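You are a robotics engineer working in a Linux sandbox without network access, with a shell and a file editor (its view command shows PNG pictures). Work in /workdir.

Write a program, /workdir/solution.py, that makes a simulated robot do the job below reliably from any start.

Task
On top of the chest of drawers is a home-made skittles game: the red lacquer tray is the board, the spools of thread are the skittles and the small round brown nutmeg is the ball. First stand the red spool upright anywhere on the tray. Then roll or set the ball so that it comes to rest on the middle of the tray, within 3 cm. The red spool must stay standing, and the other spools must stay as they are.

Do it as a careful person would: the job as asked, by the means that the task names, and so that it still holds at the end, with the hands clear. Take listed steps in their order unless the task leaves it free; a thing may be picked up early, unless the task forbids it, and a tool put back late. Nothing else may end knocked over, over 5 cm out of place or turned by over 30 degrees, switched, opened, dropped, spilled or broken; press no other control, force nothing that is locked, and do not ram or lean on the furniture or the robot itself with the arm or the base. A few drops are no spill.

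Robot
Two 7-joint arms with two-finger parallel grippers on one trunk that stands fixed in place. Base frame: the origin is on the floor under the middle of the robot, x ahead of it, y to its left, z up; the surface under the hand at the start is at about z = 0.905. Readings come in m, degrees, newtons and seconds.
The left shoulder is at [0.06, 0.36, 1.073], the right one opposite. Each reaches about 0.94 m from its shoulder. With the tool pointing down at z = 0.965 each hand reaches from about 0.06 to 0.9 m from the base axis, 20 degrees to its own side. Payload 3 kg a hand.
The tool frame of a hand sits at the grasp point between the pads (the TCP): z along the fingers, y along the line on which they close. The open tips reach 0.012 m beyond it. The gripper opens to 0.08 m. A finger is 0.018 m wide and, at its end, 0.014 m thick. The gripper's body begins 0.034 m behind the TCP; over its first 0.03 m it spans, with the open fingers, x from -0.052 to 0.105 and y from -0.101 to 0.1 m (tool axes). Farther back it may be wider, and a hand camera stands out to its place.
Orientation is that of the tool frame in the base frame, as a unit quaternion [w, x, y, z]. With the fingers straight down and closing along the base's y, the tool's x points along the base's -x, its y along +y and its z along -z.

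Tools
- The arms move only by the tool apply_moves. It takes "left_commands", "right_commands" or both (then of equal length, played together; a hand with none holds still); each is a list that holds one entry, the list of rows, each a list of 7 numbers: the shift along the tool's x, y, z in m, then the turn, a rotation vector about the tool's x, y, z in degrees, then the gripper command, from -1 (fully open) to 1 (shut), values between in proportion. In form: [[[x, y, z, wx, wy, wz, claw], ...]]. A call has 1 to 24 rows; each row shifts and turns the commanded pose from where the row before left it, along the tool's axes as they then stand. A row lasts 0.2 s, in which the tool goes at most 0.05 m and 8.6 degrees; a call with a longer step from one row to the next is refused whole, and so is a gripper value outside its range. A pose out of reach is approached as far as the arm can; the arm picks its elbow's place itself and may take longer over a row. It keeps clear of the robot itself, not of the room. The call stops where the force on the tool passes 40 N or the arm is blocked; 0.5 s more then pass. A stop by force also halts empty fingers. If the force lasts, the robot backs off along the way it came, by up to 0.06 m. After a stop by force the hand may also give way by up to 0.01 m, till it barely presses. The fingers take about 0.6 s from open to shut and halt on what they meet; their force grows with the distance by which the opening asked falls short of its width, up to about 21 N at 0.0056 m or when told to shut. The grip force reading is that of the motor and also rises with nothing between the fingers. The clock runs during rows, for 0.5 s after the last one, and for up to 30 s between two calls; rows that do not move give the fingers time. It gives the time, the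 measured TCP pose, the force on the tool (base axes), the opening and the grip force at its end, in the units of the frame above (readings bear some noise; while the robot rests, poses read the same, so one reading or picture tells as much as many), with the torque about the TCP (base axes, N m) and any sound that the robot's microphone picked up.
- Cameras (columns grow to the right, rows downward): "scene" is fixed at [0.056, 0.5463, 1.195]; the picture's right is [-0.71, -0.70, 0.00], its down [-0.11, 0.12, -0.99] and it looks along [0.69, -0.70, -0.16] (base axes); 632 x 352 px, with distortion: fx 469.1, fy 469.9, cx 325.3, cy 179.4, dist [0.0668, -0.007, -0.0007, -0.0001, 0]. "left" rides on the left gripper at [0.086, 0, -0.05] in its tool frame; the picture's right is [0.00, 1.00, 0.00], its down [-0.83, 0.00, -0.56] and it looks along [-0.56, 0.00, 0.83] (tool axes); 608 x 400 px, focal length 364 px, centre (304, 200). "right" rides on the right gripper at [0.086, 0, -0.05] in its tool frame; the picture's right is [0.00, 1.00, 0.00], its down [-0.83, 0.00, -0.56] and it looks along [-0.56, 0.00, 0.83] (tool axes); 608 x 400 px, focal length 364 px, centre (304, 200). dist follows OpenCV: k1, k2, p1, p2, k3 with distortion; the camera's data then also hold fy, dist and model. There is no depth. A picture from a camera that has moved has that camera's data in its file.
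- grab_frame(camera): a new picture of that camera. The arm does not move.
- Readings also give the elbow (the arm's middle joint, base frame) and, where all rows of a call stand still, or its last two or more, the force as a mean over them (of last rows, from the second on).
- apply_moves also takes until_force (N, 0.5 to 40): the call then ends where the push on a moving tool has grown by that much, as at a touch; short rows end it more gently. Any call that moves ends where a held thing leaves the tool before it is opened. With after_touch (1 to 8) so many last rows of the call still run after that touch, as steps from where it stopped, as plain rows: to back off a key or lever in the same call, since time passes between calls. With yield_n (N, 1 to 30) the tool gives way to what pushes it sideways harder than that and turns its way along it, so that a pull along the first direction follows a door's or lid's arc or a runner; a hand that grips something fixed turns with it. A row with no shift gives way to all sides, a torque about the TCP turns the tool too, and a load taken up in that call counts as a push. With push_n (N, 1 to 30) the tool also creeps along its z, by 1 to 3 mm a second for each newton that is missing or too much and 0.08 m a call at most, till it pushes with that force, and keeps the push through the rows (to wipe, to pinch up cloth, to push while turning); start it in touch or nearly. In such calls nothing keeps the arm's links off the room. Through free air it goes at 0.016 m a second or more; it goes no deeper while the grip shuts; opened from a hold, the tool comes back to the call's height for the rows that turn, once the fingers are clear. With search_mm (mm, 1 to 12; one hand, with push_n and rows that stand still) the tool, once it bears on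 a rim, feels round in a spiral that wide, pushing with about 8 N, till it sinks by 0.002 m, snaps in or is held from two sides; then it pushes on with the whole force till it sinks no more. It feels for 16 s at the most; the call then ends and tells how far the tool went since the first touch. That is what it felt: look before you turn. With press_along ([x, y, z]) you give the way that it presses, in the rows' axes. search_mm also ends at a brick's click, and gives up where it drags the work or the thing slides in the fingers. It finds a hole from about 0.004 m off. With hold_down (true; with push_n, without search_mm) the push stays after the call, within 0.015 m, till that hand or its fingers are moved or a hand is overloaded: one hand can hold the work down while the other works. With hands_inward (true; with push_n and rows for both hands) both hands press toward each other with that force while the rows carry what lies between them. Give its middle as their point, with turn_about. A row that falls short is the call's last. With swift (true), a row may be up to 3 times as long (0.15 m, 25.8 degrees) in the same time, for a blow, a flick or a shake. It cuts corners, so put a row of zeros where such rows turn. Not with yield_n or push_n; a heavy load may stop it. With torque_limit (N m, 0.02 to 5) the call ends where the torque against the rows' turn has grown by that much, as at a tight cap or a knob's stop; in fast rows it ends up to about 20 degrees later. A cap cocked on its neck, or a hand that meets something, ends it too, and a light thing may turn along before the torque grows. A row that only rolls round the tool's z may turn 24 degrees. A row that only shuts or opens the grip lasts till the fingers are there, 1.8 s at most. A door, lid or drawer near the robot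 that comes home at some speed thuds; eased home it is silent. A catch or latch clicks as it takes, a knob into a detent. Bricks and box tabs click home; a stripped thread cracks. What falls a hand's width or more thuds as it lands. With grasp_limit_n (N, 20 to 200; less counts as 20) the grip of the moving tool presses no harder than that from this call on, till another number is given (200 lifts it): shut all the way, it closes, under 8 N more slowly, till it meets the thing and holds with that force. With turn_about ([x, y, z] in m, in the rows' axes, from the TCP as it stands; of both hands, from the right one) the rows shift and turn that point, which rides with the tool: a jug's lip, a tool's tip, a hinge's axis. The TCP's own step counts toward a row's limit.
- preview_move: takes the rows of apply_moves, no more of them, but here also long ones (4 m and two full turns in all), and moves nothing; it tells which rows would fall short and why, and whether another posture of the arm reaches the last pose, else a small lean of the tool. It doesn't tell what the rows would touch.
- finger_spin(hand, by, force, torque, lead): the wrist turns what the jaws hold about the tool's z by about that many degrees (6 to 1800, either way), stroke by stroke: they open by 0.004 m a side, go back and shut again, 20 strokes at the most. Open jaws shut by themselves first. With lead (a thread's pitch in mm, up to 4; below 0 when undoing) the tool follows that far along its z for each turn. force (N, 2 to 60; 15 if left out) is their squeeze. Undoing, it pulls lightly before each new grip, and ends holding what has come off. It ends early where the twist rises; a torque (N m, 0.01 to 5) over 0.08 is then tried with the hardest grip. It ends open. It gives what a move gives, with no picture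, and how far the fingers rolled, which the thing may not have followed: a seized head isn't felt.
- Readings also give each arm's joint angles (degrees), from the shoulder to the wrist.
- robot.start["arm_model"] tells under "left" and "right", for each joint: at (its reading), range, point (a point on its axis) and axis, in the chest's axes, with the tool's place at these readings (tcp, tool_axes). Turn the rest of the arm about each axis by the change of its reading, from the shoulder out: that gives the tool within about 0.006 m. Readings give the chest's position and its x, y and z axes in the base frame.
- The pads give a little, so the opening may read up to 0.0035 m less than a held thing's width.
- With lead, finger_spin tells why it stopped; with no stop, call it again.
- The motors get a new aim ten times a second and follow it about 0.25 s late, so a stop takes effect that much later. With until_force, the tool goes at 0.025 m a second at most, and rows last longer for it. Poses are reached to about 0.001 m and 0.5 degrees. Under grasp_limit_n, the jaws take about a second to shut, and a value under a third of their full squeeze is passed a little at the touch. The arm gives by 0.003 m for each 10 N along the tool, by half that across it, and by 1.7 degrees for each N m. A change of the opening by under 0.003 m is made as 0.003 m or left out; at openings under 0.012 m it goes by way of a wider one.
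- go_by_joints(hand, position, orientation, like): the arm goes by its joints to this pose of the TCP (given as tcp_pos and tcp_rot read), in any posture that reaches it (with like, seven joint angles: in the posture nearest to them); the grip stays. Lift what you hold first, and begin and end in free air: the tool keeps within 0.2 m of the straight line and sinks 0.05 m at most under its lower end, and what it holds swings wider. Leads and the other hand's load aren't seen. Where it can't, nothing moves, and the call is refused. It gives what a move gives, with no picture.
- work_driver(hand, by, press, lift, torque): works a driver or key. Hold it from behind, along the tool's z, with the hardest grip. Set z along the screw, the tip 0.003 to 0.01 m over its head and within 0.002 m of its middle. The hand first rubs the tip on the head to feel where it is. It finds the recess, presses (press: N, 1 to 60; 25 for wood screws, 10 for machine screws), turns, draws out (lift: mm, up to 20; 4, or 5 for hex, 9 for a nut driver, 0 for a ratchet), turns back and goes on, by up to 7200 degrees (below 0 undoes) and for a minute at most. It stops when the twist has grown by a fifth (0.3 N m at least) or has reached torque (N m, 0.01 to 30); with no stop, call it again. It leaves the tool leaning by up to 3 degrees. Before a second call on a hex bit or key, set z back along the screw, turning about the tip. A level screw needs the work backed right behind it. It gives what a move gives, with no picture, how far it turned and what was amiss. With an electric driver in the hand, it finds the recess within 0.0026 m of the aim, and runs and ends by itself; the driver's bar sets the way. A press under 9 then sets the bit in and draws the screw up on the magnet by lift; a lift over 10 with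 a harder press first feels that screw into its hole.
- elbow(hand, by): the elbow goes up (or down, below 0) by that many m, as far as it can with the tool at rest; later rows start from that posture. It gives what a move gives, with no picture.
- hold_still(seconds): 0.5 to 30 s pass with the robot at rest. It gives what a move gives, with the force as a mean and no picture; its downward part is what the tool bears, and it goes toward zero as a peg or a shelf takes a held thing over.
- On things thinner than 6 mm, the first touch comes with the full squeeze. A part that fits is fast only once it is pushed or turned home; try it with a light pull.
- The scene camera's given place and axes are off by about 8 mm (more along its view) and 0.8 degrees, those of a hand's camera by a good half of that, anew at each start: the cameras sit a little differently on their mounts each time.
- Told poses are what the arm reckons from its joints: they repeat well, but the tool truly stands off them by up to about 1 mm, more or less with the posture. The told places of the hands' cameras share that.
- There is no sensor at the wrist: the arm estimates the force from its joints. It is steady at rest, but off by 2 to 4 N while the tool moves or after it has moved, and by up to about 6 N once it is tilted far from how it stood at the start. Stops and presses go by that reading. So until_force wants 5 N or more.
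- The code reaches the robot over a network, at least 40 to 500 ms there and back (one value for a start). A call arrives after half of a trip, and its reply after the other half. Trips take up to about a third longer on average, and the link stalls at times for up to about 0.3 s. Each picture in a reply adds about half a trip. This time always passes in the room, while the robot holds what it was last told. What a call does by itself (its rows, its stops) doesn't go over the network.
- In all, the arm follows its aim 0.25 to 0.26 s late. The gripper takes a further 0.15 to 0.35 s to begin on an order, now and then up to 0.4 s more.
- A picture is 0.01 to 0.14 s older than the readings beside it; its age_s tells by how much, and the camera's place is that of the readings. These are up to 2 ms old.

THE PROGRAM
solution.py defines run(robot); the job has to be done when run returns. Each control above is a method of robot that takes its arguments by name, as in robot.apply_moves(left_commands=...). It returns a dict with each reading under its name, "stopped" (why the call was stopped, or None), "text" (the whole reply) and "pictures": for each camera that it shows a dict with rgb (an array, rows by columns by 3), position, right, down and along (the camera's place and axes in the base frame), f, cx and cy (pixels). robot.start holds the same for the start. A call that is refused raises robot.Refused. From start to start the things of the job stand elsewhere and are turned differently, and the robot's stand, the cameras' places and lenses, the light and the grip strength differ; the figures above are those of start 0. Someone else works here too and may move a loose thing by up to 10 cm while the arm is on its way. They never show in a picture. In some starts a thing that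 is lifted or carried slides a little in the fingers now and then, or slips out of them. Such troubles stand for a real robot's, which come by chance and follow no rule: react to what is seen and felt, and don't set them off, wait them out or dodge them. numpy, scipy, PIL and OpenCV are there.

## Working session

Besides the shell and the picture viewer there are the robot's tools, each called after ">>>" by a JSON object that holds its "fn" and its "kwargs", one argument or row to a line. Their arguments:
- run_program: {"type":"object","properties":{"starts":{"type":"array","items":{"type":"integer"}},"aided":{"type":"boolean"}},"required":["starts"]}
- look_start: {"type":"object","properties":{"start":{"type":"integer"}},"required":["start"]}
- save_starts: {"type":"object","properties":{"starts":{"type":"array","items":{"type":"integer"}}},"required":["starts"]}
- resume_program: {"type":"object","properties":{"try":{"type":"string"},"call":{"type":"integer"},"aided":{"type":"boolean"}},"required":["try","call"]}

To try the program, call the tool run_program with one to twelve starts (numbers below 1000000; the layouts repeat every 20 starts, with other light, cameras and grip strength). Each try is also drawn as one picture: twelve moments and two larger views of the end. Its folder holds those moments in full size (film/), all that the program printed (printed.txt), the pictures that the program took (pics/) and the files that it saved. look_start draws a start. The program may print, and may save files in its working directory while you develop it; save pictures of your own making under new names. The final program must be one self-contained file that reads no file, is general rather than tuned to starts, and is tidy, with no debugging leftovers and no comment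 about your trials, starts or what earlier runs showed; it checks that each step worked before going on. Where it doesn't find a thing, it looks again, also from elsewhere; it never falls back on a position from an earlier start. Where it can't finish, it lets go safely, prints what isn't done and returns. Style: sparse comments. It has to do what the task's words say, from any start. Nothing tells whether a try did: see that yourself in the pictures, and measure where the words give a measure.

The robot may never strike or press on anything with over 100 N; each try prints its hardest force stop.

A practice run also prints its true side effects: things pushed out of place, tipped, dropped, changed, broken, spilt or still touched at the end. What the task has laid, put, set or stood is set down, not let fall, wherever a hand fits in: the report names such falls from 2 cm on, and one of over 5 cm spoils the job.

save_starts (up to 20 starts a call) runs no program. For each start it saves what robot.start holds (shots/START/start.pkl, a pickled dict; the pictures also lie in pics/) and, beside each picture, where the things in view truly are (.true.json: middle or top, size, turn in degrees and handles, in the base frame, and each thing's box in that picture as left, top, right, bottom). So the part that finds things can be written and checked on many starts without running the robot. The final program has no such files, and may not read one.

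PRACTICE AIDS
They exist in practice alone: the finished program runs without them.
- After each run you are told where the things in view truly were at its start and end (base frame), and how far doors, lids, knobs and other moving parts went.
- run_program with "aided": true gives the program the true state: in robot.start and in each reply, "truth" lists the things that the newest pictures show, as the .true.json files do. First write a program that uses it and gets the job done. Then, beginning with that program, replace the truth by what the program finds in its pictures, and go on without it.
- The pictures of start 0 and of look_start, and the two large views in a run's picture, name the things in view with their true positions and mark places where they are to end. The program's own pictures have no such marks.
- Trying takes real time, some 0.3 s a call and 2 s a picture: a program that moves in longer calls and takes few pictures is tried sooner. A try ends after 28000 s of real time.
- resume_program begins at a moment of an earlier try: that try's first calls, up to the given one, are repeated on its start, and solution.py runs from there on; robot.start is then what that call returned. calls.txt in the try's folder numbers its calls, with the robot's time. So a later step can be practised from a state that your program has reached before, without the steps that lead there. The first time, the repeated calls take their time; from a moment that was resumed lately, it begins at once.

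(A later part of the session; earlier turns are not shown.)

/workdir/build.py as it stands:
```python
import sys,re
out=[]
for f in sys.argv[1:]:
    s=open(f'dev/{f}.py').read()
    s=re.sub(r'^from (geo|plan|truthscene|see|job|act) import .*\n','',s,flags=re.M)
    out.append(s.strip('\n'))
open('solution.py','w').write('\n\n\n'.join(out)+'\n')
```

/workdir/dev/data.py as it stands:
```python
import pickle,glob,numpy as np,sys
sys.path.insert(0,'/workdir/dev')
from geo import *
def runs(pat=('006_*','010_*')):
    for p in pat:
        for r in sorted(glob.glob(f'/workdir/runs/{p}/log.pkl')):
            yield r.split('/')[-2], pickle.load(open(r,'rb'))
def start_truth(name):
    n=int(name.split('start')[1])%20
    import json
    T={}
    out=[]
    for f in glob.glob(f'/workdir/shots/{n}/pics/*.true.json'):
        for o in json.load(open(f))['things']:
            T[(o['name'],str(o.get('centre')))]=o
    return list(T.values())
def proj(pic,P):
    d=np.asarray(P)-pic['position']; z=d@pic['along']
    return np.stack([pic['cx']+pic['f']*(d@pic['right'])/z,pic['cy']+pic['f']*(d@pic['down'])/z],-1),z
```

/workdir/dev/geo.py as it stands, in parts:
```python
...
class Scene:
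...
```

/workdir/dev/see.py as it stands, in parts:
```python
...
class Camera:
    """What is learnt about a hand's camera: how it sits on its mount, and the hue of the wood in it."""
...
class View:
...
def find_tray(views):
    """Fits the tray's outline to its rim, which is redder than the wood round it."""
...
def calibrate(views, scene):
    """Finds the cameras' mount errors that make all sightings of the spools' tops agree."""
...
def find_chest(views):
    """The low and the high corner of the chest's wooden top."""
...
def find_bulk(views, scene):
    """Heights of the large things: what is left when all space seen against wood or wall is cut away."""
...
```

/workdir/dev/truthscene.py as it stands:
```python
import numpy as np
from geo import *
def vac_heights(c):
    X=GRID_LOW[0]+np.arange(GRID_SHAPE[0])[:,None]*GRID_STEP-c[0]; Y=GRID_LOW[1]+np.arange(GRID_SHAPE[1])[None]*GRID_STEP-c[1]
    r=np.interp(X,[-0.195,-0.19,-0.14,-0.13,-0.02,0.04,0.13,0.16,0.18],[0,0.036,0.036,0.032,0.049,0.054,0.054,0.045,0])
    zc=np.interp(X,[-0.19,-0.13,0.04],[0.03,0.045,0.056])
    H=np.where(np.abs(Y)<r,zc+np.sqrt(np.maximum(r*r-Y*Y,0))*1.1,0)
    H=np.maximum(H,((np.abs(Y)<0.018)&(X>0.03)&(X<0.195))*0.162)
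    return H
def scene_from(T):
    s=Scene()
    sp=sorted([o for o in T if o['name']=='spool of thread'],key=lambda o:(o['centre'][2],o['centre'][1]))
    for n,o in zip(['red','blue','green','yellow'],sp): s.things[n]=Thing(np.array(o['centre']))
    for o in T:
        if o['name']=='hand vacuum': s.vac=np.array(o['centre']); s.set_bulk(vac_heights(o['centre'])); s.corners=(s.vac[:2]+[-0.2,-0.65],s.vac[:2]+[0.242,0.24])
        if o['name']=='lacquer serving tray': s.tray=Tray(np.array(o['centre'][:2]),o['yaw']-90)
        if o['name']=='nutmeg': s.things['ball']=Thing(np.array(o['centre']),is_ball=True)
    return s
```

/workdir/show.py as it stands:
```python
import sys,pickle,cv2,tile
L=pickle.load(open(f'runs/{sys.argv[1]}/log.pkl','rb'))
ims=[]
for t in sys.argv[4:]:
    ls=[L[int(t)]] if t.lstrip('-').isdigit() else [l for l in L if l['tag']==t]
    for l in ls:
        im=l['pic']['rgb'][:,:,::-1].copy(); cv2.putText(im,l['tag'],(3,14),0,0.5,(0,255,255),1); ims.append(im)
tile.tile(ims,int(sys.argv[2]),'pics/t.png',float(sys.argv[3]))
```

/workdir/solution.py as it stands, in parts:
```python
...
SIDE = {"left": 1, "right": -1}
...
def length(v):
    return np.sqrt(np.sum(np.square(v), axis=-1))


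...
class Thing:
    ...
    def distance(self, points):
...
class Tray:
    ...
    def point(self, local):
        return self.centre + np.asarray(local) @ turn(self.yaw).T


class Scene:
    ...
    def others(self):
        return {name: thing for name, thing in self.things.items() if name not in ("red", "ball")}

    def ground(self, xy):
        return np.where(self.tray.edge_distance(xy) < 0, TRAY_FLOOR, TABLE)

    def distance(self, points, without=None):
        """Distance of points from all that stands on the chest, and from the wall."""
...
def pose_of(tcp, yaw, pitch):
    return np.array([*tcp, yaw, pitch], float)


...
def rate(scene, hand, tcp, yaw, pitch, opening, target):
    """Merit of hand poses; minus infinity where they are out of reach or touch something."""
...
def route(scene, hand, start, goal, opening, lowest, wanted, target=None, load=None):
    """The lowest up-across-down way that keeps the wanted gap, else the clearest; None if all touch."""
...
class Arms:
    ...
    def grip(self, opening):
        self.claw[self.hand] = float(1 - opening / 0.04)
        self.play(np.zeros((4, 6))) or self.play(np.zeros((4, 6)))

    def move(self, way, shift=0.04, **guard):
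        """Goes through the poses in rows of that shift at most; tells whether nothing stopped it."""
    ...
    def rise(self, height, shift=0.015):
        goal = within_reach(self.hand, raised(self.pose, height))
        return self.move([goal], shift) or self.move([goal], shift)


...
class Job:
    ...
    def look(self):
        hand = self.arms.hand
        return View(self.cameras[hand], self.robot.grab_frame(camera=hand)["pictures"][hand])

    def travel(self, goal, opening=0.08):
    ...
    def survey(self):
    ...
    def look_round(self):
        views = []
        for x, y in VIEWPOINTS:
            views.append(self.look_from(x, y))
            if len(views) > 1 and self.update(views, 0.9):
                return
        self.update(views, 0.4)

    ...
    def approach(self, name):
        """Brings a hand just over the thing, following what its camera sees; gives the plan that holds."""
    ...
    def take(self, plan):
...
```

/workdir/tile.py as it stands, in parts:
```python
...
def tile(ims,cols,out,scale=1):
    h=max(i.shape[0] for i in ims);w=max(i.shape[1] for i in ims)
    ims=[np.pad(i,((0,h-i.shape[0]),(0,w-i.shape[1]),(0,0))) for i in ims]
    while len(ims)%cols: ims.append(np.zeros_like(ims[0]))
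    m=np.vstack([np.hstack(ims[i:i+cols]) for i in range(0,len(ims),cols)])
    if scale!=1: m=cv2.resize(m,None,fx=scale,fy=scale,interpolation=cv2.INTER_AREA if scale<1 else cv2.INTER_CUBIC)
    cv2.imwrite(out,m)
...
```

```bash
cd /workdir && cut -c1-210 runs/011_start40/dbg.txt | grep -v "^  look"; grep -vE "^  (look|t=)" runs/011_start46/dbg.txt | cut -c1-250;  python3 show.py 011_start40 4 0.7 0 1 2 3 4 5 6 7 8 9 10 11 12 13 14 15
```

```text
  t=2.4 left to [0.34, 0.48, 1.25, 0.0, 0.0] n1 err [-0.9, 0.5, -0.1, -0.0, -0.1] open 0.0799 F [-0.4, -0.1, 3.8] q7 -11.5 
  t=4.7 right to [0.45, 0.08, 1.25, 0.0, 15.0] n1 err [-0.5, 0.8, -0.7, -0.2, -0.1] open 0.0799 F [-1.0, -1.7, 0.7] q7 50.0 
  t=7.1 right to [0.56, -0.08, 1.25, 0.0, 15.0] n1 err [1.2, -0.3, 0.0, -0.0, -0.1] open 0.0799 F [-0.9, -0.8, -1.8] q7 30.3 
  t=9.5 right to [0.645, -0.143, 1.115, 0.0, 5.0] n1 err [-0.4, -0.2, 0.3, 0.5, 0.2] open 0.0799 F [-0.4, -0.9, -1.5] q7 21.2 
  t=13.4 right to [0.645, -0.123, 1.155, 90.0, 15.0] n1 err [0.8, 0.5, -0.6, 0.0, 0.2] open 0.0799 F [1.1, -1.0, -0.8] q7 -58.4 
  t=17.4 right to [0.34, -0.48, 1.25, 0.0, 0.0] n1 err [-2.6, 1.0, -1.3, -0.2, -0.2] open 0.0799 F [0.0, -1.5, -3.7] q7 -20.9 
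  t=19.5 left to [0.54, 0.48, 1.25, -35.0, 15.0] n1 err [0.1, 0.8, 0.3, -0.1, 0.0] open 0.0799 F [1.2, -0.4, 1.5] q7 -44.3 
  t=21.9 left to [0.47, 0.34, 1.25, 0.0, 15.0] n1 err [-0.4, -0.7, -0.4, -0.1, -0.2] open 0.0799 F [0.7, 0.6, 2.9] q7 4.6 
  t=24.1 left to [0.62, 0.3, 1.25, 0.0, 15.0] n1 err [0.7, 0.6, 0.0, -0.1, 0.1] open 0.0799 F [1.3, 0.3, 2.5] q7 4.5 
  t=26.4 left to [0.45, 0.18, 1.25, 0.0, 15.0] n1 err [-0.5, -0.4, 0.4, 0.0, -0.1] open 0.0799 F [2.1, 0.6, 3.6] q7 22.0 
  t=28.6 left to [0.6, 0.12, 1.25, 0.0, 15.0] n1 err [0.5, 0.6, -0.6, -0.0, 0.3] open 0.0799 F [1.6, -0.4, 3.8] q7 23.6 
  t=31.2 left to [0.645, -0.063, 1.115, -20.0, 5.0] n1 err [1.6, -0.3, 0.5, 0.3, -0.2] open 0.0799 F [0.2, 1.5, 4.1] q7 17.6 
  t=34.7 left to [0.624, -0.047, 1.155, -90.0, 15.0] n1 err [-0.4, 0.4, 0.2, 0.1, 0.2] open 0.0799 F [0.8, -0.1, 2.9] q7 -49.0 
UPDATE 11 True tray [0.66, -0.1403] -0.1 {0: [0.7411, -0.0901, 0.927], 1: [0.741, -0.1502, 0.927], 2: [0.7411, -0.2103, 0.927], 'red': [0.5677, 0.0789, 0.922], 'ball': [0.6866, 0.0906, 0.916]}
SURVEY [[0.38, -0.348], [0.82, 0.552]] {'left': ([2.0, -2.5, -2.2], [0.28, 0.5, -0.13]), 'right': ([5.2, 4.0, -6.8], [0.21, 0.1, -0.02])}
PLAN ('red', 'left', [0.568, 0.079, 0.935, -40.0, 0.0], 0.05, [0.595, -0.035, 0.94, -40.0, 0.0]) 0.1
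  t=40.0 left to [0.568, 0.079, 0.995, -40.0, 0.0] n3 err [0.6, -0.5, -0.1, -0.1, -0.1] open 0.0499 F [0.6, -1.0, 4.2] q7 -10.3 
RECHECK red [-0.3, -0.1, -0.0]
  t=41.6 left to [0.567, 0.079, 0.965, -40.0, 0.0] n3 err [-0.3, 0.5, -0.6, -0.2, -0.1] open 0.0499 F [-1.5, 2.1, 3.9] q7 -10.1 
RECHECK red [0.0, 0.5, 0.0]
  t=43.1 left to [0.567, 0.079, 0.964, -40.0, 0.0] n1 err [-0.5, -0.4, 0.3, 0.3, 0.4] open 0.0499 F [-0.2, 2.2, 3.7] q7 -9.3 
  t=45.1 left to [0.567, 0.079, 0.935, -40.0, 0.0] n1 err [0.4, 0.8, 0.0, -0.2, -0.3] open 0.0499 F [0.3, 0.1, 4.5] q7 -9.9 
  grip 0 -> 0.0221
TAKE True
  t=49.0 left to [0.568, 0.08, 0.963, -40.133, -0.147] n1 err [0.0, -0.1, -0.0, 0.0, 0.0] open 0.0221 F [1.6, 0.1, 3.0] q7 -10.1 
  t=51.2 left to [0.595, -0.035, 0.955, -40.0, 0.0] n2 err [0.2, 0.0, -0.4, -0.2, -0.1] open 0.0221 F [0.9, -1.2, 1.5] q7 -0.9 
CARRY True
  t=53.5 left to [0.595, -0.035, 0.936, -40.0, 0.0] n1 err [0.6, 0.1, 4.0, 0.4, 0.3] open 0.0221 F [1.4, 0.2, 4.0] q7 -0.2 STOP stopped in row 8 (left hand): the force on the tool changed by as much as was aske
  grip 0.04 -> 0.0401
  t=57.3 left to [0.596, -0.035, 1.0, -39.624, 0.254] n1 err [-0.4, -0.4, 0.0, 0.0, 0.0] open 0.0401 F [0.6, 0.6, 1.0] q7 -0.6 
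  t=60.0 left to [0.45, 0.08, 1.25, 0.0, 15.0] n3 err [0.6, 0.6, -0.9, -0.1, 0.1] open 0.0799 F [0.9, -0.8, 1.9] q7 32.1 
  t=62.4 left to [0.534, -0.057, 1.25, 0.0, 15.0] n3 err [0.2, -0.3, 0.7, -0.1, -0.1] open 0.0799 F [0.3, 1.2, 1.7] q7 42.8 
UPDATE 2 True tray [0.6609, -0.1395] -0.3 {0: [0.742, -0.0905, 0.927], 1: [0.741, -0.1502, 0.927], 2: [0.7411, -0.2103, 0.927], 'red': [0.5955, -0.0355, 0.927], 'ball': [0.6872, 0.0913, 0.916]}
PLAN ('ball', 'left', [0.687, 0.091, 0.919, 0.0, 0.0], 0.05, [0.661, -0.14, 0.924, 0.0, 0.0]) 0.1
  t=66.6 left to [0.687, 0.091, 0.979, 0.0, 0.0] n3 err [-0.8, 0.4, 0.0, 0.1, 0.1] open 0.0499 F [0.7, 1.5, 2.1] q7 24.2 
RECHECK ball [-1.2, -1.1, 0.0]
  t=68.2 left to [0.686, 0.09, 0.95, 0.0, 0.0] n3 err [0.2, 0.2, 0.0, 0.1, 0.1] open 0.0499 F [1.4, -1.6, 2.8] q7 24.4 
RECHECK ball [-0.0, -0.6, 0.0]
  t=69.7 left to [0.686, 0.09, 0.95, 0.0, 0.0] n1 err [-0.5, 0.1, -0.1, 0.1, -0.0] open 0.0499 F [1.9, -1.3, 2.9] q7 24.5 
  t=71.7 left to [0.686, 0.09, 0.92, 0.0, 0.0] n1 err [0.3, -0.1, 0.0, 0.1, 0.1] open 0.0499 F [0.7, 0.9, 3.6] q7 24.6 
  grip 0 -> 0.0197
TAKE True
  t=75.5 left to [0.686, 0.09, 0.948, -0.229, 0.0] n1 err [0.0, 0.1, -0.5, 0.0, 0.0] open 0.0 F [-0.1, -0.5, 3.7] q7 24.2 STOP stopped in row 4 (left hand): the held thing left the tool; the commanded pose is n
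CARRY False
  t=78.9 left to [0.686, 0.09, 1.007, -0.229, 0.0] n1 err [-0.4, -0.3, 0.4, 0.0, 0.0] open 0.0 F [-0.7, 0.2, 3.1] q7 24.1 
  t=81.8 left to [0.45, 0.08, 1.25, 0.0, 15.0] n3 err [0.1, 0.4, -0.2, -0.0, 0.1] open 0.0799 F [0.6, -0.1, 1.1] q7 32.2 
  t=84.2 left to [0.534, -0.057, 1.25, 0.0, 15.0] n3 err [0.4, 0.2, 1.0, -0.0, 0.1] open 0.0799 F [1.6, 1.0, 2.2] q7 43.4 
UPDATE 2 True tray [0.6594, -0.1394] 0.1 {0: [0.7417, -0.0903, 0.927], 1: [0.741, -0.1502, 0.927], 2: [0.7411, -0.2103, 0.927], 'red': [0.5952, -0.0355, 0.927], 'ball': [0.6824, 0.0876, 0.916]}
PLAN ('ball', 'left', [0.682, 0.088, 0.919, 0.0, 0.0], 0.05, [0.659, -0.139, 0.924, 0.0, 0.0]) 0.1
  t=88.0 left to [0.682, 0.088, 0.979, 0.0, 0.0] n3 err [-0.4, -1.1, -0.9, -0.2, 0.3] open 0.0499 F [1.1, -1.3, 2.2] q7 24.8 
RECHECK ball [-1.3, -0.8, 0.0]
  t=89.8 left to [0.681, 0.087, 0.95, 0.0, 0.0] n3 err [0.2, -0.4, 0.2, 0.2, -0.2] open 0.0499 F [-0.9, -0.3, 3.4] q7 26.0 
RECHECK ball [0.9, 0.1, 0.0]
  t=91.2 left to [0.682, 0.087, 0.95, 0.0, 0.0] n1 err [0.3, 0.2, -0.6, 0.2, 0.1] open 0.0499 F [1.2, -1.3, 3.4] q7 25.5 
  t=93.3 left to [0.682, 0.087, 0.92, 0.0, 0.0] n1 err [0.6, -0.1, 0.2, -0.1, -0.1] open 0.0499 F [0.8, 0.9, 3.2] q7 25.6 
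  grip 0 -> 0.0209
TAKE True
  t=96.7 left to [0.683, 0.087, 0.948, -0.114, -0.114] n1 err [-0.4, 0.2, -0.3, 0.0, 0.0] open 0.0209 F [-1.1, 0.5, 2.3] q7 25.4 
  t=100.2 left to [0.659, -0.139, 0.94, 0.0, 0.0] n2 err [-0.7, -0.7, 0.3, -0.1, -0.3] open 0.0209 F [0.5, 1.2, 2.5] q7 42.1 
CARRY True
  t=102.5 left to [0.659, -0.139, 0.92, 0.0, 0.0] n1 err [0.1, -0.1, 4.3, -0.1, -0.1] open 0.0209 F [1.3, 1.4, 3.9] q7 42.1 STOP stopped in row 8 (left hand): the force on the tool changed by as much as was ask
  grip 0.04 -> 0.0398
  t=106.1 left to [0.66, -0.14, 0.985, -0.114, -0.114] n1 err [-0.3, 0.5, 0.2, -0.0, -0.1] open 0.0398 F [1.9, -0.2, 4.0] q7 41.8 
  t=109.4 left to [0.45, 0.08, 1.25, 0.0, 15.0] n3 err [-0.2, -1.0, -0.4, 0.1, -0.1] open 0.0799 F [3.3, -1.0, 0.5] q7 32.5 
  t=111.6 left to [0.534, -0.057, 1.25, 0.0, 15.0] n3 err [0.0, 0.0, 0.7, 0.0, 0.1] open 0.0799 F [1.8, 0.3, 2.8] q7 43.2 
UPDATE 2 True tray [0.6605, -0.1394] -0.2 {0: [0.7418, -0.0904, 0.927], 1: [0.741, -0.1502, 0.927], 2: [0.7411, -0.2103, 0.927], 'red': [0.5953, -0.0356, 0.927], 'ball': [0.6591, -0.14, 0.921]}
UPDATE 11 True tray [0.6874, -0.0897] 0.0 {0: [0.7692, -0.0399, 0.927], 1: [0.7689, -0.0999, 0.927], 2: [0.769, -0.1599, 0.927], 'red': [0.5447, 0.1092, 0.922], 'ball': [0.6983, 0.1682, 0.916]}
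SURVEY [[0.38, -0.298], [0.82, 0.576]] {'left': ([-1.2, 2.2, -6.2], [-0.36, 0.25, 0.04]), 'right': ([-2.4, 1.0, 0.6], [-0.21, 0.21, 0.07])}
PLAN ('red', 'left', [0.545, 0.109, 0.935, 0.0, 0.0], 0.05, [0.622, 0.015, 0.94, 0.0, 0.0]) 0.2
RECHECK red [-0.5, -0.5, 0.0]
RECHECK red [-0.0, 0.2, 0.0]
  grip 0 -> 0.022
TAKE True
CARRY True
  grip 0.04 -> 0.0398
UPDATE 2 True tray [0.6869, -0.0892] -0.3 {0: [0.7686, -0.04, 0.927], 1: [0.7684, -0.0998, 0.927], 2: [0.769, -0.1599, 0.927], 'red': [0.6225, 0.0151, 0.927], 'ball': [0.6984, 0.1681, 0.916]}
PLAN ('ball', 'left', [0.698, 0.168, 0.919, 0.0, 0.0], 0.05, [0.687, -0.089, 0.924, 0.0, 0.0]) 0.1
RECHECK ball [-0.8, -0.5, 0.0]
RECHECK ball [-0.1, -0.5, 0.0]
  grip 0 -> 0.0207
TAKE True
CARRY True
  grip 0.04 -> 0.0396
UPDATE 2 True tray [0.6866, -0.089] -0.3 {0: [0.769, -0.0396, 0.927], 1: [0.7686, -0.0997, 0.927], 2: [0.769, -0.1599, 0.927], 'red': [0.6228, 0.0154, 0.927], 'ball': [0.6885, -0.0886, 0.921]}
```

View /workdir/pics/t.png

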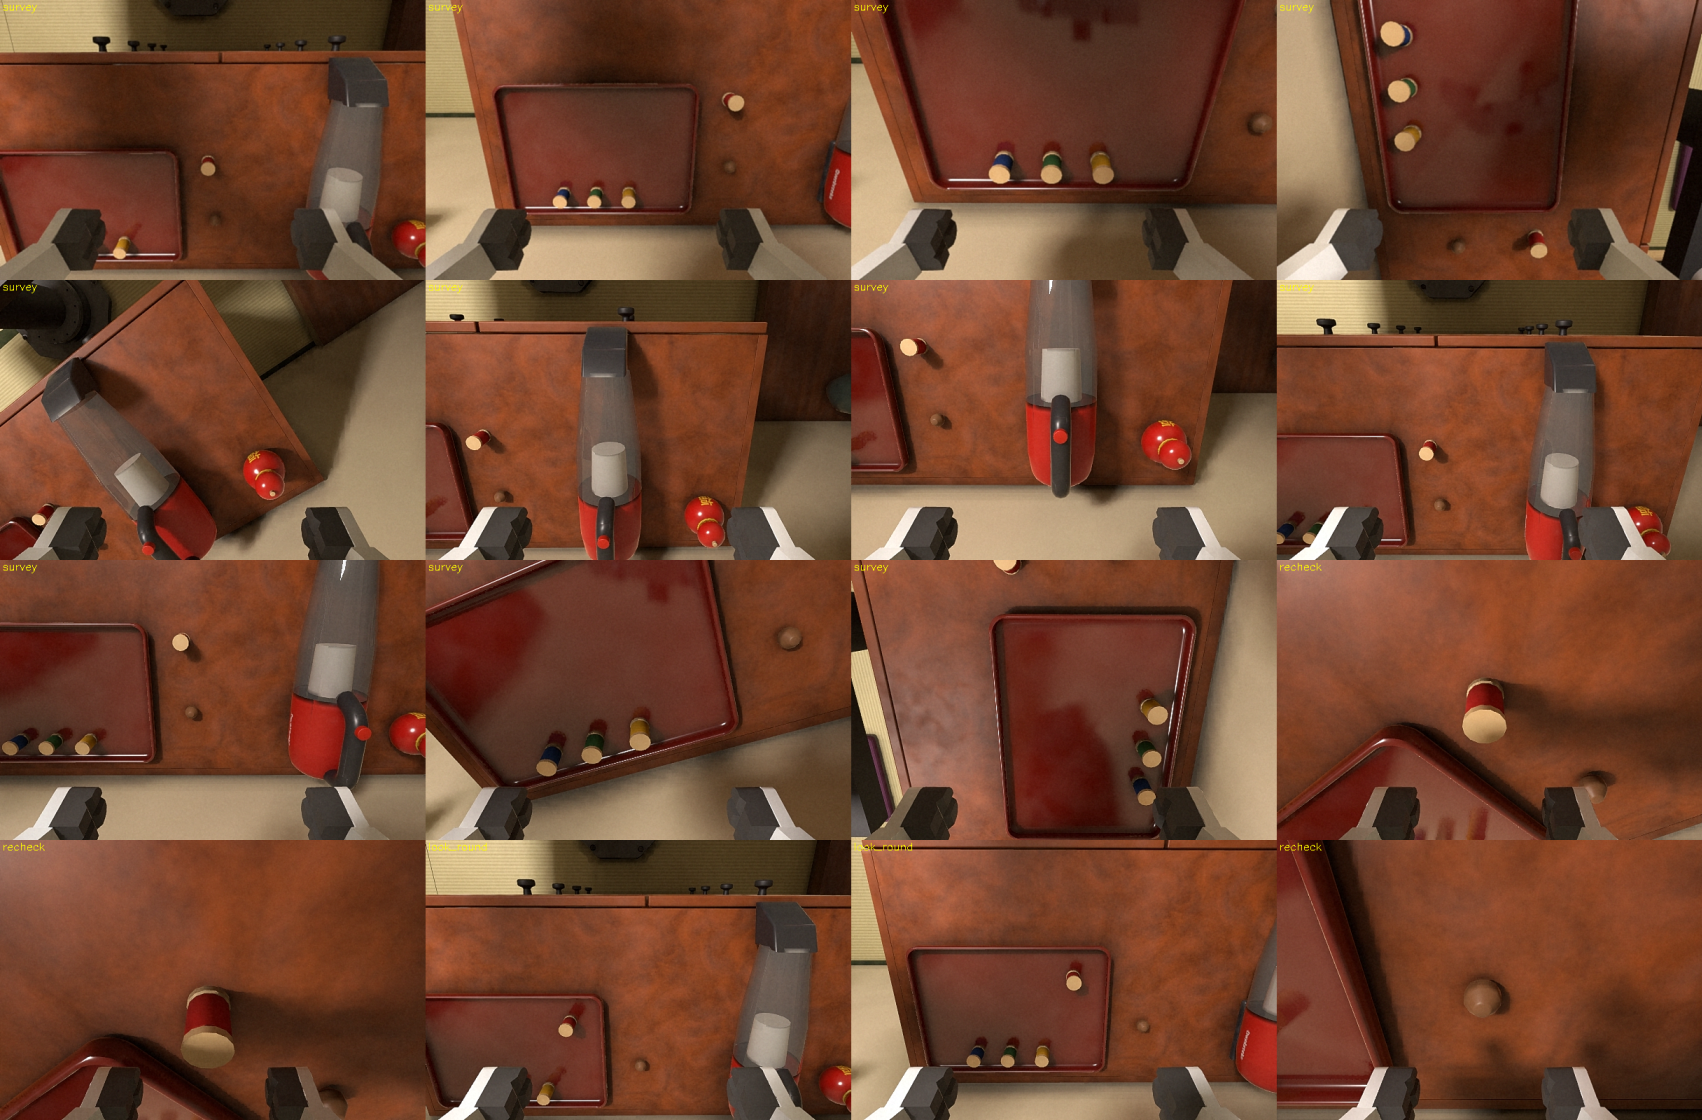

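```bash
cd /workdir && cp solution.py base1.py && python3 -c "
import pickle
s=pickle.load(open('shots/0/start.pkl','rb'))
for j in s['arm_model']['left']['joints'] if 'joints' in s['arm_model']['left'] else s['arm_model']['left']: print(j)
import glob
print([pickle.load(open(f'shots/{i}/start.pkl','rb'))['left_tcp_pos'][2] for i in range(20)])
print([pickle.load(open(f'shots/{i}/start.pkl','rb'))['right_tcp_pos'][2] for i in range(20)])
"; cat > dev/exp2.py <<'E'
def topple(j, rng, where=None):
    a,s=j.arms,j.scene
    for _ in range(4):
        plan=j.approach('red')
        if plan and j.take(plan): break
        a.rise(0.06); j.look_round()
    a.rise(0.05)
    for _ in range(500):
        xy=s.tray.point(rng.uniform(-1,1,2)*[0.09,0.135]) if (rng.random()<0.5 if where is None else where) else np.array([rng.uniform(0.45,0.72),rng.uniform(s.tray.centre[1]+0.19,0.24)])
        yaw=rng.uniform(-180,180); pitch=plan.pick[4]+48
        pose=pose_of([*xy,float(s.ground(xy))+0.036],yaw,pitch)
        if s.distance(np.append(xy,0.925)[None],'red')[0]<0.03 or any(length(t.centre[:2]-xy)<0.07 for t in s.others().values()): continue
        if not np.isfinite(rate(s,a.hand,pose[:3],pose[3:4],pose[4:5],0.05,'red')[0]): continue
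        way=route(s,a.hand,a.pose,pose,0.03,1.0,0.01,'red')
        if way: break
    a.move(way); a.grip(0.05); a.rise(0.07); print('TOPPLED at',pose)
    return xy
def _run(robot):
    j=Job(robot); j.survey(); rng=np.random.default_rng(int(j.scene.things['red'].centre[0]*1e3))
    xy=topple(j,rng)
    j.look_round()
    for yaw,pitch,z in ((0,0,0.985),(-40*SIDE[j.arms.hand],-25,0.995),(-80*SIDE[j.arms.hand],40,0.985)):
        try: j.travel(pose_of([*xy,z+0.02],yaw,pitch),0.05); shift(j)
        except Stuck: pass
def shift(j): j.look()
E
python3 build.py geo see plan act job devlog exp2
```

```text
at
range
point
axis
slides
tcp
tool_axes
[1.1641, 1.1307, 1.1533, 1.1489, 1.209, 1.1336, 1.1227, 1.1655, 1.2001, 1.1499, 1.1449, 1.1318, 1.1617, 1.1639, 1.1297, 1.1607, 1.1676, 1.1265, 1.1415, 1.1538]
[1.2183, 1.2189, 1.1371, 1.2084, 1.1786, 1.2238, 1.1872, 1.1796, 1.2166, 1.1706, 1.163, 1.1281, 1.1786, 1.1358, 1.1346, 1.1948, 1.1565, 1.2087, 1.1496, 1.138]
```

>>> {"fn": "run_program", "kwargs": {
  "starts": [42,47,53,58],
  "aided": true
}}

```text
start 42: the program crashed; ended at 86 s after 46 calls; force stops 0; side effects: spool tipped; picture: runs/012_start42/film.png
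truly, at the start (base frame, m): spool of thread middle [0.608, 0.109, 0.922], turned -44.0 degrees; tray top [0.58, -0.115, 0.91], turned 90.0 degrees; nutmeg middle [0.563, 0.074, 0.916], turned 94.0 degrees; hand vacuum power button middle [0.658, 0.25, 1.057], slid to -0.0 (shut 0.0, open 0.002); hand vacuum middle [0.578, 0.25, 0.98], turned 0.0 degrees; spool of thread middle [0.66, -0.185, 0.927], turned 0.0 degrees; spool of thread middle [0.66, -0.125, 0.927], turned 0.0 degrees; lacquer serving tray middle [0.58, -0.115, 0.915], turned 90.0 degrees; lucky gourd ornament middle [0.72, 0.42, 0.95], turned -90.0 degrees; spool of thread middle [0.66, -0.065, 0.927], turned 0.0 degrees; chest origami drawer middle [0.531, 0.272, 0.779], slid to 0.0 (shut 0.0, open 0.302); chest towel drawer middle [0.531, -0.172, 0.779], slid to -0.0 (shut 0.0, open 0.302)
truly, at the end (base frame, m): spool of thread middle [0.554, -0.102, 0.922], turned 86.0 degrees; tray top [0.58, -0.115, 0.91], turned 90.0 degrees; nutmeg middle [0.563, 0.074, 0.916], turned 94.0 degrees; hand vacuum power button middle [0.658, 0.25, 1.057], slid to -0.0 (shut 0.0, open 0.002); pendulum clock door middle [0.691, -0.691, 1.28], turned to 0.0 degrees (shut 0.0, open 100.0); hand vacuum middle [0.578, 0.25, 0.98], turned 0.0 degrees
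truly, parts that move: hand vacuum power button slides from 0 (shut) to 2 (open) mm: -0 at the start, -0 to -0 on the way, -0 at the end; chest origami drawer slides from 0 (shut) to 302 (open) mm: 0 at the start, 0 to 0 on the way, 0 at the end; chest towel drawer slides from 0 (shut) to 302 (open) mm: -0 at the start, -0 to -0 on the way, -0 at the end; chest sock drawer slides from 0 (shut) to 302 (open) mm: -0 at the start, -0 to -0 on the way, -0 at the end; chest shirt drawer slides from 0 (shut) to 302 (open) mm: 0 at the start, 0 to 0 on the way, 0 at the end; pendulum clock door turns from 0 (shut) to 100 (open) degrees: 0 at the start, 0 to 0 on the way, 0 at the end

Traceback (most recent call last):
  File "solution.py", line 921, in run
    try: _run(_Robot(robot))
         ~~~~^^^^^^^^^^^^^^^
  File "solution.py", line 947, in _run
    j.look_round()
    ~~~~~~~~~~~~^^
  File "solution.py", line 771, in look_round
    views.append(self.look_from(x, y))
                 ~~~~~~~~~~~~~~^^^^^^
  File "solution.py", line 711, in look_from
    self.travel(np.array([x, y, z, yaw, pitch], float))
    ~~~~~~~~~~~^^^^^^^^^^^^^^^^^^^^^^^^^^^^^^^^^^^^^^^^
  File "solution.py", line 708, in travel
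    raise Stuck("the hand finds no free way")
<run_path>.Stuck: the hand finds no free way

start 47: the program ran to its end; ended at 110 s after 55 calls; force stops 0; side effects: spool tipped; picture: runs/012_start47/film.png
truly, at the start (base frame, m): spool of thread middle [0.646, 0.153, 0.922], turned 36.0 degrees; tray top [0.58, -0.055, 0.91], turned 90.0 degrees; nutmeg middle [0.486, 0.185, 0.916], turned 144.0 degrees; spool of thread middle [0.66, -0.125, 0.927], turned 0.0 degrees; spool of thread middle [0.66, -0.065, 0.927], turned 0.0 degrees; spool of thread middle [0.66, -0.005, 0.927], turned 0.0 degrees; hand vacuum power button middle [0.658, 0.35, 1.057], slid to -0.0 (shut 0.0, open 0.002); lacquer serving tray middle [0.58, -0.055, 0.915], turned 90.0 degrees; hand vacuum middle [0.578, 0.35, 0.98], turned 0.0 degrees; chest towel drawer middle [0.531, -0.072, 0.779], slid to -0.0 (shut 0.0, open 0.302); lucky gourd ornament middle [0.72, 0.52, 0.95], turned -90.0 degrees
truly, at the end (base frame, m): spool of thread middle [0.575, -0.151, 0.922], turned 128.0 degrees; tray top [0.58, -0.055, 0.91], turned 90.0 degrees; nutmeg middle [0.486, 0.185, 0.916], turned 144.0 degrees; lacquer serving tray middle [0.58, -0.055, 0.915], turned 90.0 degrees; spool of thread middle [0.66, -0.125, 0.927], turned 0.0 degrees; spool of thread middle [0.66, -0.065, 0.927], turned 0.0 degrees; spool of thread middle [0.66, -0.005, 0.927], turned 0.0 degrees; chest towel drawer middle [0.531, -0.072, 0.779], slid to -0.0 (shut 0.0, open 0.302); pendulum clock door middle [0.691, -0.591, 1.28], turned to 0.0 degrees (shut 0.0, open 100.0); chest shirt drawer middle [0.527, -0.073, 0.563], slid to 0.0 (shut 0.0, open 0.302)
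truly, parts that move: hand vacuum power button slides from 0 (shut) to 2 (open) mm: -0 at the start, -0 to -0 on the way, -0 at the end; chest towel drawer slides from 0 (shut) to 302 (open) mm: -0 at the start, -0 to -0 on the way, -0 at the end; chest origami drawer slides from 0 (shut) to 302 (open) mm: 0 at the start, 0 to 0 on the way, 0 at the end; chest sock drawer slides from 0 (shut) to 302 (open) mm: -0 at the start, -0 to -0 on the way, -0 at the end; chest shirt drawer slides from 0 (shut) to 302 (open) mm: 0 at the start, 0 to 0 on the way, 0 at the end; pendulum clock door turns from 0 (shut) to 100 (open) degrees: 0 at the start, 0 to 0 on the way, 0 at the end

start 53: the program ran to its end; ended at 107 s after 63 calls; force stops 0; side effects: spool tipped; picture: runs/012_start53/film.png
truly, at the start (base frame, m): spool of thread middle [0.469, 0.09, 0.922], turned -143.0 degrees; tray top [0.661, -0.14, 0.91], turned 90.0 degrees; nutmeg middle [0.541, 0.155, 0.916], turned 83.0 degrees; hand vacuum power button middle [0.658, 0.3, 1.057], slid to -0.0 (shut 0.0, open 0.002); hand vacuum middle [0.578, 0.3, 0.98], turned 0.0 degrees; lacquer serving tray middle [0.661, -0.14, 0.915], turned 90.0 degrees; spool of thread middle [0.741, -0.21, 0.927], turned 0.0 degrees; spool of thread middle [0.741, -0.15, 0.927], turned 0.0 degrees; spool of thread middle [0.741, -0.09, 0.927], turned 0.0 degrees; chest towel drawer middle [0.531, -0.122, 0.779], slid to -0.0 (shut 0.0, open 0.302); lucky gourd ornament middle [0.72, 0.47, 0.95], turned -90.0 degrees
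truly, at the end (base frame, m): spool of thread middle [0.689, 0.124, 0.917], turned 110.0 degrees; tray top [0.661, -0.14, 0.91], turned 90.0 degrees; nutmeg middle [0.541, 0.155, 0.916], turned 83.0 degrees; hand vacuum power button middle [0.658, 0.3, 1.057], slid to -0.0 (shut 0.0, open 0.002); hand vacuum middle [0.578, 0.3, 0.98], turned 0.0 degrees; spool of thread middle [0.741, -0.09, 0.927], turned 0.0 degrees; lacquer serving tray middle [0.661, -0.14, 0.915], turned 90.0 degrees; spool of thread middle [0.741, -0.15, 0.927], turned 0.0 degrees; chest origami drawer middle [0.531, 0.322, 0.779], slid to 0.0 (shut 0.0, open 0.302); spool of thread middle [0.741, -0.21, 0.927], turned 0.0 degrees; lucky gourd ornament middle [0.72, 0.47, 0.95], turned -90.0 degrees; chest towel drawer middle [0.531, -0.122, 0.779], slid to -0.0 (shut 0.0, open 0.302); pendulum clock door middle [0.691, -0.641, 1.28], turned to 0.0 degrees (shut 0.0, open 100.0)
truly, parts that move: hand vacuum power button slides from 0 (shut) to 2 (open) mm: -0 at the start, -0 to -0 on the way, -0 at the end; chest towel drawer slides from 0 (shut) to 302 (open) mm: -0 at the start, -0 to -0 on the way, -0 at the end; chest origami drawer slides from 0 (shut) to 302 (open) mm: 0 at the start, 0 to 0 on the way, 0 at the end; chest sock drawer slides from 0 (shut) to 302 (open) mm: -0 at the start, -0 to -0 on the way, -0 at the end; chest shirt drawer slides from 0 (shut) to 302 (open) mm: 0 at the start, 0 to 0 on the way, 0 at the end; pendulum clock door turns from 0 (shut) to 100 (open) degrees: 0 at the start, 0 to 0 on the way, 0 at the end
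RECHECK red None

start 58: the program ran to its end; ended at 92 s after 60 calls; force stops 0; side effects: spool tipped; picture: runs/012_start58/film.png
truly, at the start (base frame, m): spool of thread middle [0.533, 0.099, 0.922], turned -153.0 degrees; tray top [0.64, -0.14, 0.91], turned 90.0 degrees; nutmeg middle [0.444, 0.091, 0.916], turned 76.0 degrees; hand vacuum power button middle [0.658, 0.3, 1.057], slid to -0.0 (shut 0.0, open 0.002); hand vacuum middle [0.578, 0.3, 0.98], turned 0.0 degrees; lucky gourd ornament middle [0.72, 0.47, 0.95], turned -90.0 degrees; spool of thread middle [0.72, -0.21, 0.927], turned 0.0 degrees; spool of thread middle [0.72, -0.15, 0.927], turned 0.0 degrees; lacquer serving tray middle [0.64, -0.14, 0.915], turned 90.0 degrees; spool of thread middle [0.72, -0.09, 0.927], turned 0.0 degrees; chest origami drawer middle [0.531, 0.322, 0.779], slid to 0.0 (shut 0.0, open 0.302)
truly, at the end (base frame, m): spool of thread middle [0.574, -0.149, 0.922], turned -34.0 degrees; tray top [0.64, -0.14, 0.91], turned 90.0 degrees; nutmeg middle [0.444, 0.091, 0.916], turned 76.0 degrees; lacquer serving tray middle [0.64, -0.14, 0.915], turned 90.0 degrees; spool of thread middle [0.72, -0.09, 0.927], turned 0.0 degrees; spool of thread middle [0.72, -0.15, 0.927], turned 0.0 degrees; chest towel drawer middle [0.531, -0.122, 0.779], slid to -0.0 (shut 0.0, open 0.302); spool of thread middle [0.72, -0.21, 0.927], turned 0.0 degrees; pendulum clock door middle [0.691, -0.641, 1.28], turned to 0.0 degrees (shut 0.0, open 100.0); hand vacuum middle [0.578, 0.3, 0.98], turned 0.0 degrees; chest shirt drawer middle [0.527, -0.123, 0.563], slid to 0.0 (shut 0.0, open 0.302)
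truly, parts that move: hand vacuum power button slides from 0 (shut) to 2 (open) mm: -0 at the start, -0 to -0 on the way, -0 at the end; chest origami drawer slides from 0 (shut) to 302 (open) mm: 0 at the start, 0 to 0 on the way, 0 at the end; chest towel drawer slides from 0 (shut) to 302 (open) mm: -0 at the start, -0 to -0 on the way, -0 at the end; chest shirt drawer slides from 0 (shut) to 302 (open) mm: 0 at the start, 0 to 0 on the way, 0 at the end; pendulum clock door turns from 0 (shut) to 100 (open) degrees: 0 at the start, 0 to 0 on the way, 0 at the end
RECHECK red None
```

```bash
cd /workdir && tail -12 runs/012_start42/dbg.txt | cut -c1-260; for n in 47 53 58; do grep -A3 -B4 TOPPLED runs/012_start$n/dbg.txt | cut -c1-220; grep -E "STOP|err \[-?[0-9]{2}" runs/012_start$n/dbg.txt | cut -c1-250; done; python3 -c "
import pickle
s=pickle.load(open('shots/0/start.pkl','rb'))
print(s['arm_model']['left']['range'],s['arm_model']['left']['at'])
L=pickle.load(open('runs/012_start47/log.pkl','rb'))
print([o for o in L[-1]['truth'] if o['name'].startswith('spool') and o['tilt']>5])
"; cat > sh2.py <<'E'
import sys,pickle,cv2,tile
ims=[]
for spec in sys.argv[3:]:
    r,ix=spec.split(':'); L=pickle.load(open(f'runs/{r}/log.pkl','rb'))
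    for i in ix.split(','):
        l=L[int(i)]; im=l['pic']['rgb'][:,:,::-1].copy(); cv2.putText(im,f"{r} {int(i)%len(L)} {l['tag']}",(3,18),0,0.6,(0,255,255),2); ims.append(im)
tile.tile(ims,int(sys.argv[1]),'pics/t.png',float(sys.argv[2]))
E
python3 sh2.py 4 0.75 012_start47:-8,-3,-2,-1 012_start53:-8,-3,-2,-1 012_start58:-8,-3,-2,-1
```

```text
  4.80000000e+01]
  t=74.8 left to [0.45, 0.08, 1.25, 0.0, 15.0] n4 err [0.4, 0.4, 0.8, 0.2, 0.1] open 0.0794 F [-1.4, 0.4, -0.9] q7 31.7 
  look 13 look_round
  t=77.2 left to [0.534, -0.057, 1.25, 0.0, 15.0] n3 err [-0.2, -1.0, -0.3, -0.4, -0.1] open 0.0794 F [-1.7, 2.2, -1.0] q7 44.0 
  look 14 look_round
UPDATE 2 False tray [0.5782, -0.1155] -0.4 {0: [0.6594, -0.126, 0.927], 1: [0.6592, -0.1858, 0.927], 2: [0.66, -0.0662, 0.927], 'ball': [0.5629, 0.0731, 0.916]}
  t=80.2 left to [0.6, 0.14, 1.25, 0.0, 15.0] n3 err [-0.5, 0.6, -0.3, 0.0, 0.1] open 0.0794 F [-1.2, -0.3, -0.2] q7 22.9 
  look 15 look_round
UPDATE 3 False tray [0.5782, -0.1154] -0.4 {0: [0.6592, -0.1259, 0.927], 1: [0.6592, -0.1856, 0.927], 2: [0.6597, -0.0661, 0.927], 'ball': [0.5627, 0.0732, 0.916]}
  t=82.5 left to [0.6, 0.141, 1.29, 0.03, 15.061] n1 err [-0.1, 0.0, 0.3, 0.0, 0.0] open 0.0794 F [-0.5, 1.0, -0.6] q7 24.0 
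  t=84.4 left to [0.574, 0.151, 1.33, 0.03, 15.061] n1 err [0.1, -0.8, -0.2, -0.1, -0.1] open 0.0794 F [-0.6, 1.8, -0.8] q7 24.5 
  t=86.2 left to [0.538, 0.165, 1.37, -0.03, 14.932] n1 err [-0.4, 0.3, -0.3, 0.0, 0.0] open 0.0794 F [-0.4, 0.0, -0.5] q7 24.6 
  t=58.1 left to [0.646, 0.153, 0.985, -70.209, -0.066] n1 err [-0.7, 0.0, -0.3, 0.0, 0.0] open 0.022 F [-1.3, -1.3, 0.3] q7 -48.1 
  t=63.3 left to [0.571, -0.156, 0.946, 36.828, 48.0] n3 err [1.7, 0.1, -1.6, 0.1, -0.2] open 0.022 F [1.3, -0.7, -0.7] q7 62.7 
  grip 0.05 -> 0.0498
  t=67.8 left to [0.573, -0.156, 1.015, 36.855, 47.877] n1 err [-0.6, 0.1, 0.6, 0.1, -0.1] open 0.0498 F [-0.6, -2.1, -0.9] q7 67.0 
TOPPLED at [ 0.57108124 -0.15587144  0.946      36.82834141 48.        ]
  t=70.9 left to [0.45, 0.08, 1.25, 0.0, 15.0] n3 err [-1.0, 0.7, -0.8, -0.1, -0.1] open 0.0798 F [0.2, -0.5, 0.5] q7 31.8 
  look 13 look_round
  t=74.1 left to [0.534, -0.057, 1.25, 0.0, 15.0] n3 err [0.7, -0.2, -0.4, 0.0, -0.2] open 0.0798 F [-0.5, -1.4, 1.8] q7 43.5 
  t=58.6 left to [0.511, 0.128, 0.985, 10.212, 0.218] n1 err [0.2, 0.9, 0.2, 0.0, -0.2] open 0.0213 F [-1.1, -0.8, -0.8] q7 37.3 
  t=65.9 left to [0.695, 0.127, 0.941, -157.216, 48.0] n3 err [0.5, 0.1, 0.3, -0.0, -0.2] open 0.0213 F [1.2, -0.3, -0.4] q7 -66.7 
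  grip 0.05 -> 0.0504
  t=69.5 left to [0.696, 0.126, 1.011, -157.225, 47.82] n1 err [-0.6, -0.2, 0.3, 0.0, 0.0] open 0.0504 F [0.7, -0.3, -1.2] q7 -77.1 
TOPPLED at [ 6.95225736e-01  1.26574528e-01  9.41000000e-01 -1.57216203e+02
  4.80000000e+01]
  t=75.8 left to [0.45, 0.08, 1.25, 0.0, 15.0] n3 err [0.3, 0.3, -0.3, -0.1, 0.3] open 0.0801 F [-1.5, -0.3, 0.5] q7 32.4 
  look 16 look_round
  t=54.6 left to [0.47, 0.058, 0.985, -39.985, 0.205] n1 err [0.5, -0.5, -0.2, -0.0, 0.2] open 0.022 F [0.1, 0.1, -1.5] q7 -3.5 
  t=59.2 left to [0.57, -0.155, 0.946, 60.317, 48.0] n3 err [-0.1, 0.1, 0.3, -0.1, 0.1] open 0.0221 F [1.2, -0.9, 0.4] q7 69.9 
  grip 0.05 -> 0.0501
  t=62.7 left to [0.57, -0.155, 1.016, 60.204, 48.079] n1 err [0.7, 0.4, 0.4, -0.1, -0.0] open 0.0501 F [1.6, -1.3, 0.5] q7 75.3 
TOPPLED at [ 0.57034839 -0.15513278  0.946      60.31666852 48.        ]
  t=65.7 left to [0.45, 0.08, 1.25, 0.0, 15.0] n3 err [-0.9, -0.4, -0.7, 0.3, 0.2] open 0.08 F [0.2, -0.5, -0.8] q7 31.7 
  look 16 look_round
  t=67.9 left to [0.534, -0.057, 1.25, 0.0, 15.0] n3 err [-0.2, -0.4, 0.6, -0.1, 0.1] open 0.08 F [0.1, 0.0, 0.4] q7 45.6 
[[-164.0, 164.0], [-99.0, 99.0], [-164.0, 164.0], [6.0, 174.0], [-164.0, 164.0], [-33.0, 179.0], [-209.0, 119.0]] [7.25, 2.53, 3.21, 101.63, -0.16, 75.87, 10.54]
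[{'name': 'spool of thread', 'centre': [0.575, -0.151, 0.922], 'size': [0.024, 0.024, 0.034], 'yaw': 128.0, 'tilt': 90, 'foot_top_z': [0.909, 0.935]}]
```

View /workdir/pics/t.png

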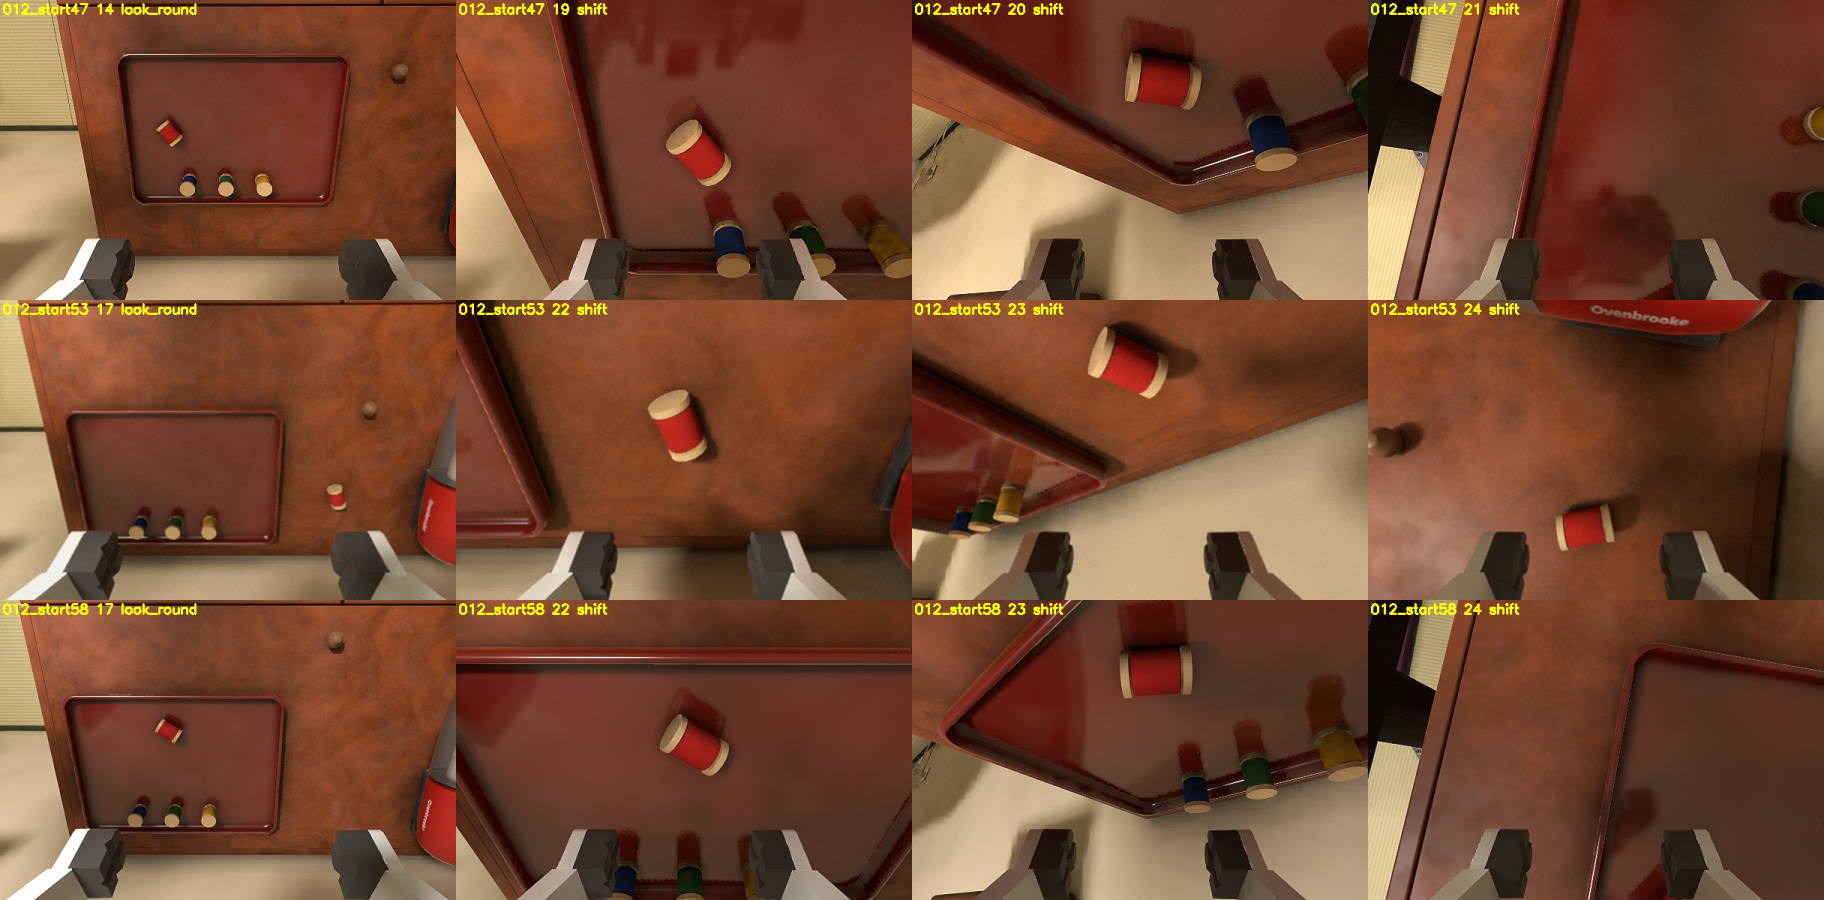

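```bash
cd /workdir/dev && cat > t_hull.py <<'E'
from data import *
from see import *
from truthscene import vac_heights
sys.path.insert(0,'/workdir'); import tile
import warnings,time; warnings.simplefilter('ignore')
np.set_printoptions(suppress=True,linewidth=200,precision=1)
ims=[]
def survey(L):
    cams={h:Camera() for h in SIDE}
    V=[View(cams[l['cam']],l['pic']) for l in L if l['tag']=='survey']; sc=Scene()
    sc.tray,q=find_tray(V[:2]); sc.corners=find_chest(V); calibrate(V,sc); sc.corners=find_chest(V); sc.tray,q=find_tray(V)
    return cams,V,sc
if __name__=='__main__':
  for name,L in runs(sys.argv[1:]):
    T=start_truth(name); vac=[o for o in T if o['name']=='hand vacuum'][0]['centre']
    cams,V,sc=survey(L); H=find_bulk(V,sc); W=vac_heights(vac)
    cm=lambda H: cv2.applyColorMap(np.uint8(np.clip(H/0.2,0,1)*255),cv2.COLORMAP_TURBO)[:,100:]
    ims+=[cm(H),cm(0.1+(H-W)*2)]
    print(name,(sc.corners[0]-vac[:2])*1000,(sc.corners[1]-vac[:2])*1000,H.max())
  tile.tile(ims,6,'/workdir/pics/t.png',1.9)
E
python3 t_hull.py '011_*' '012_*'
```

```text
011_start40 [-198. -648.] [242. 252.] 0.192
011_start46 [-198. -648.] [242. 226.] 0.192
012_start42 [-198. -650.] [242. 272.] 0.192
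012_start47 [-274. -648.] [242. 226.] 0.192
012_start53 [-198. -648.] [242. 252.] 0.192
012_start58 [-198. -648.] [240. 250.] 0.192
```

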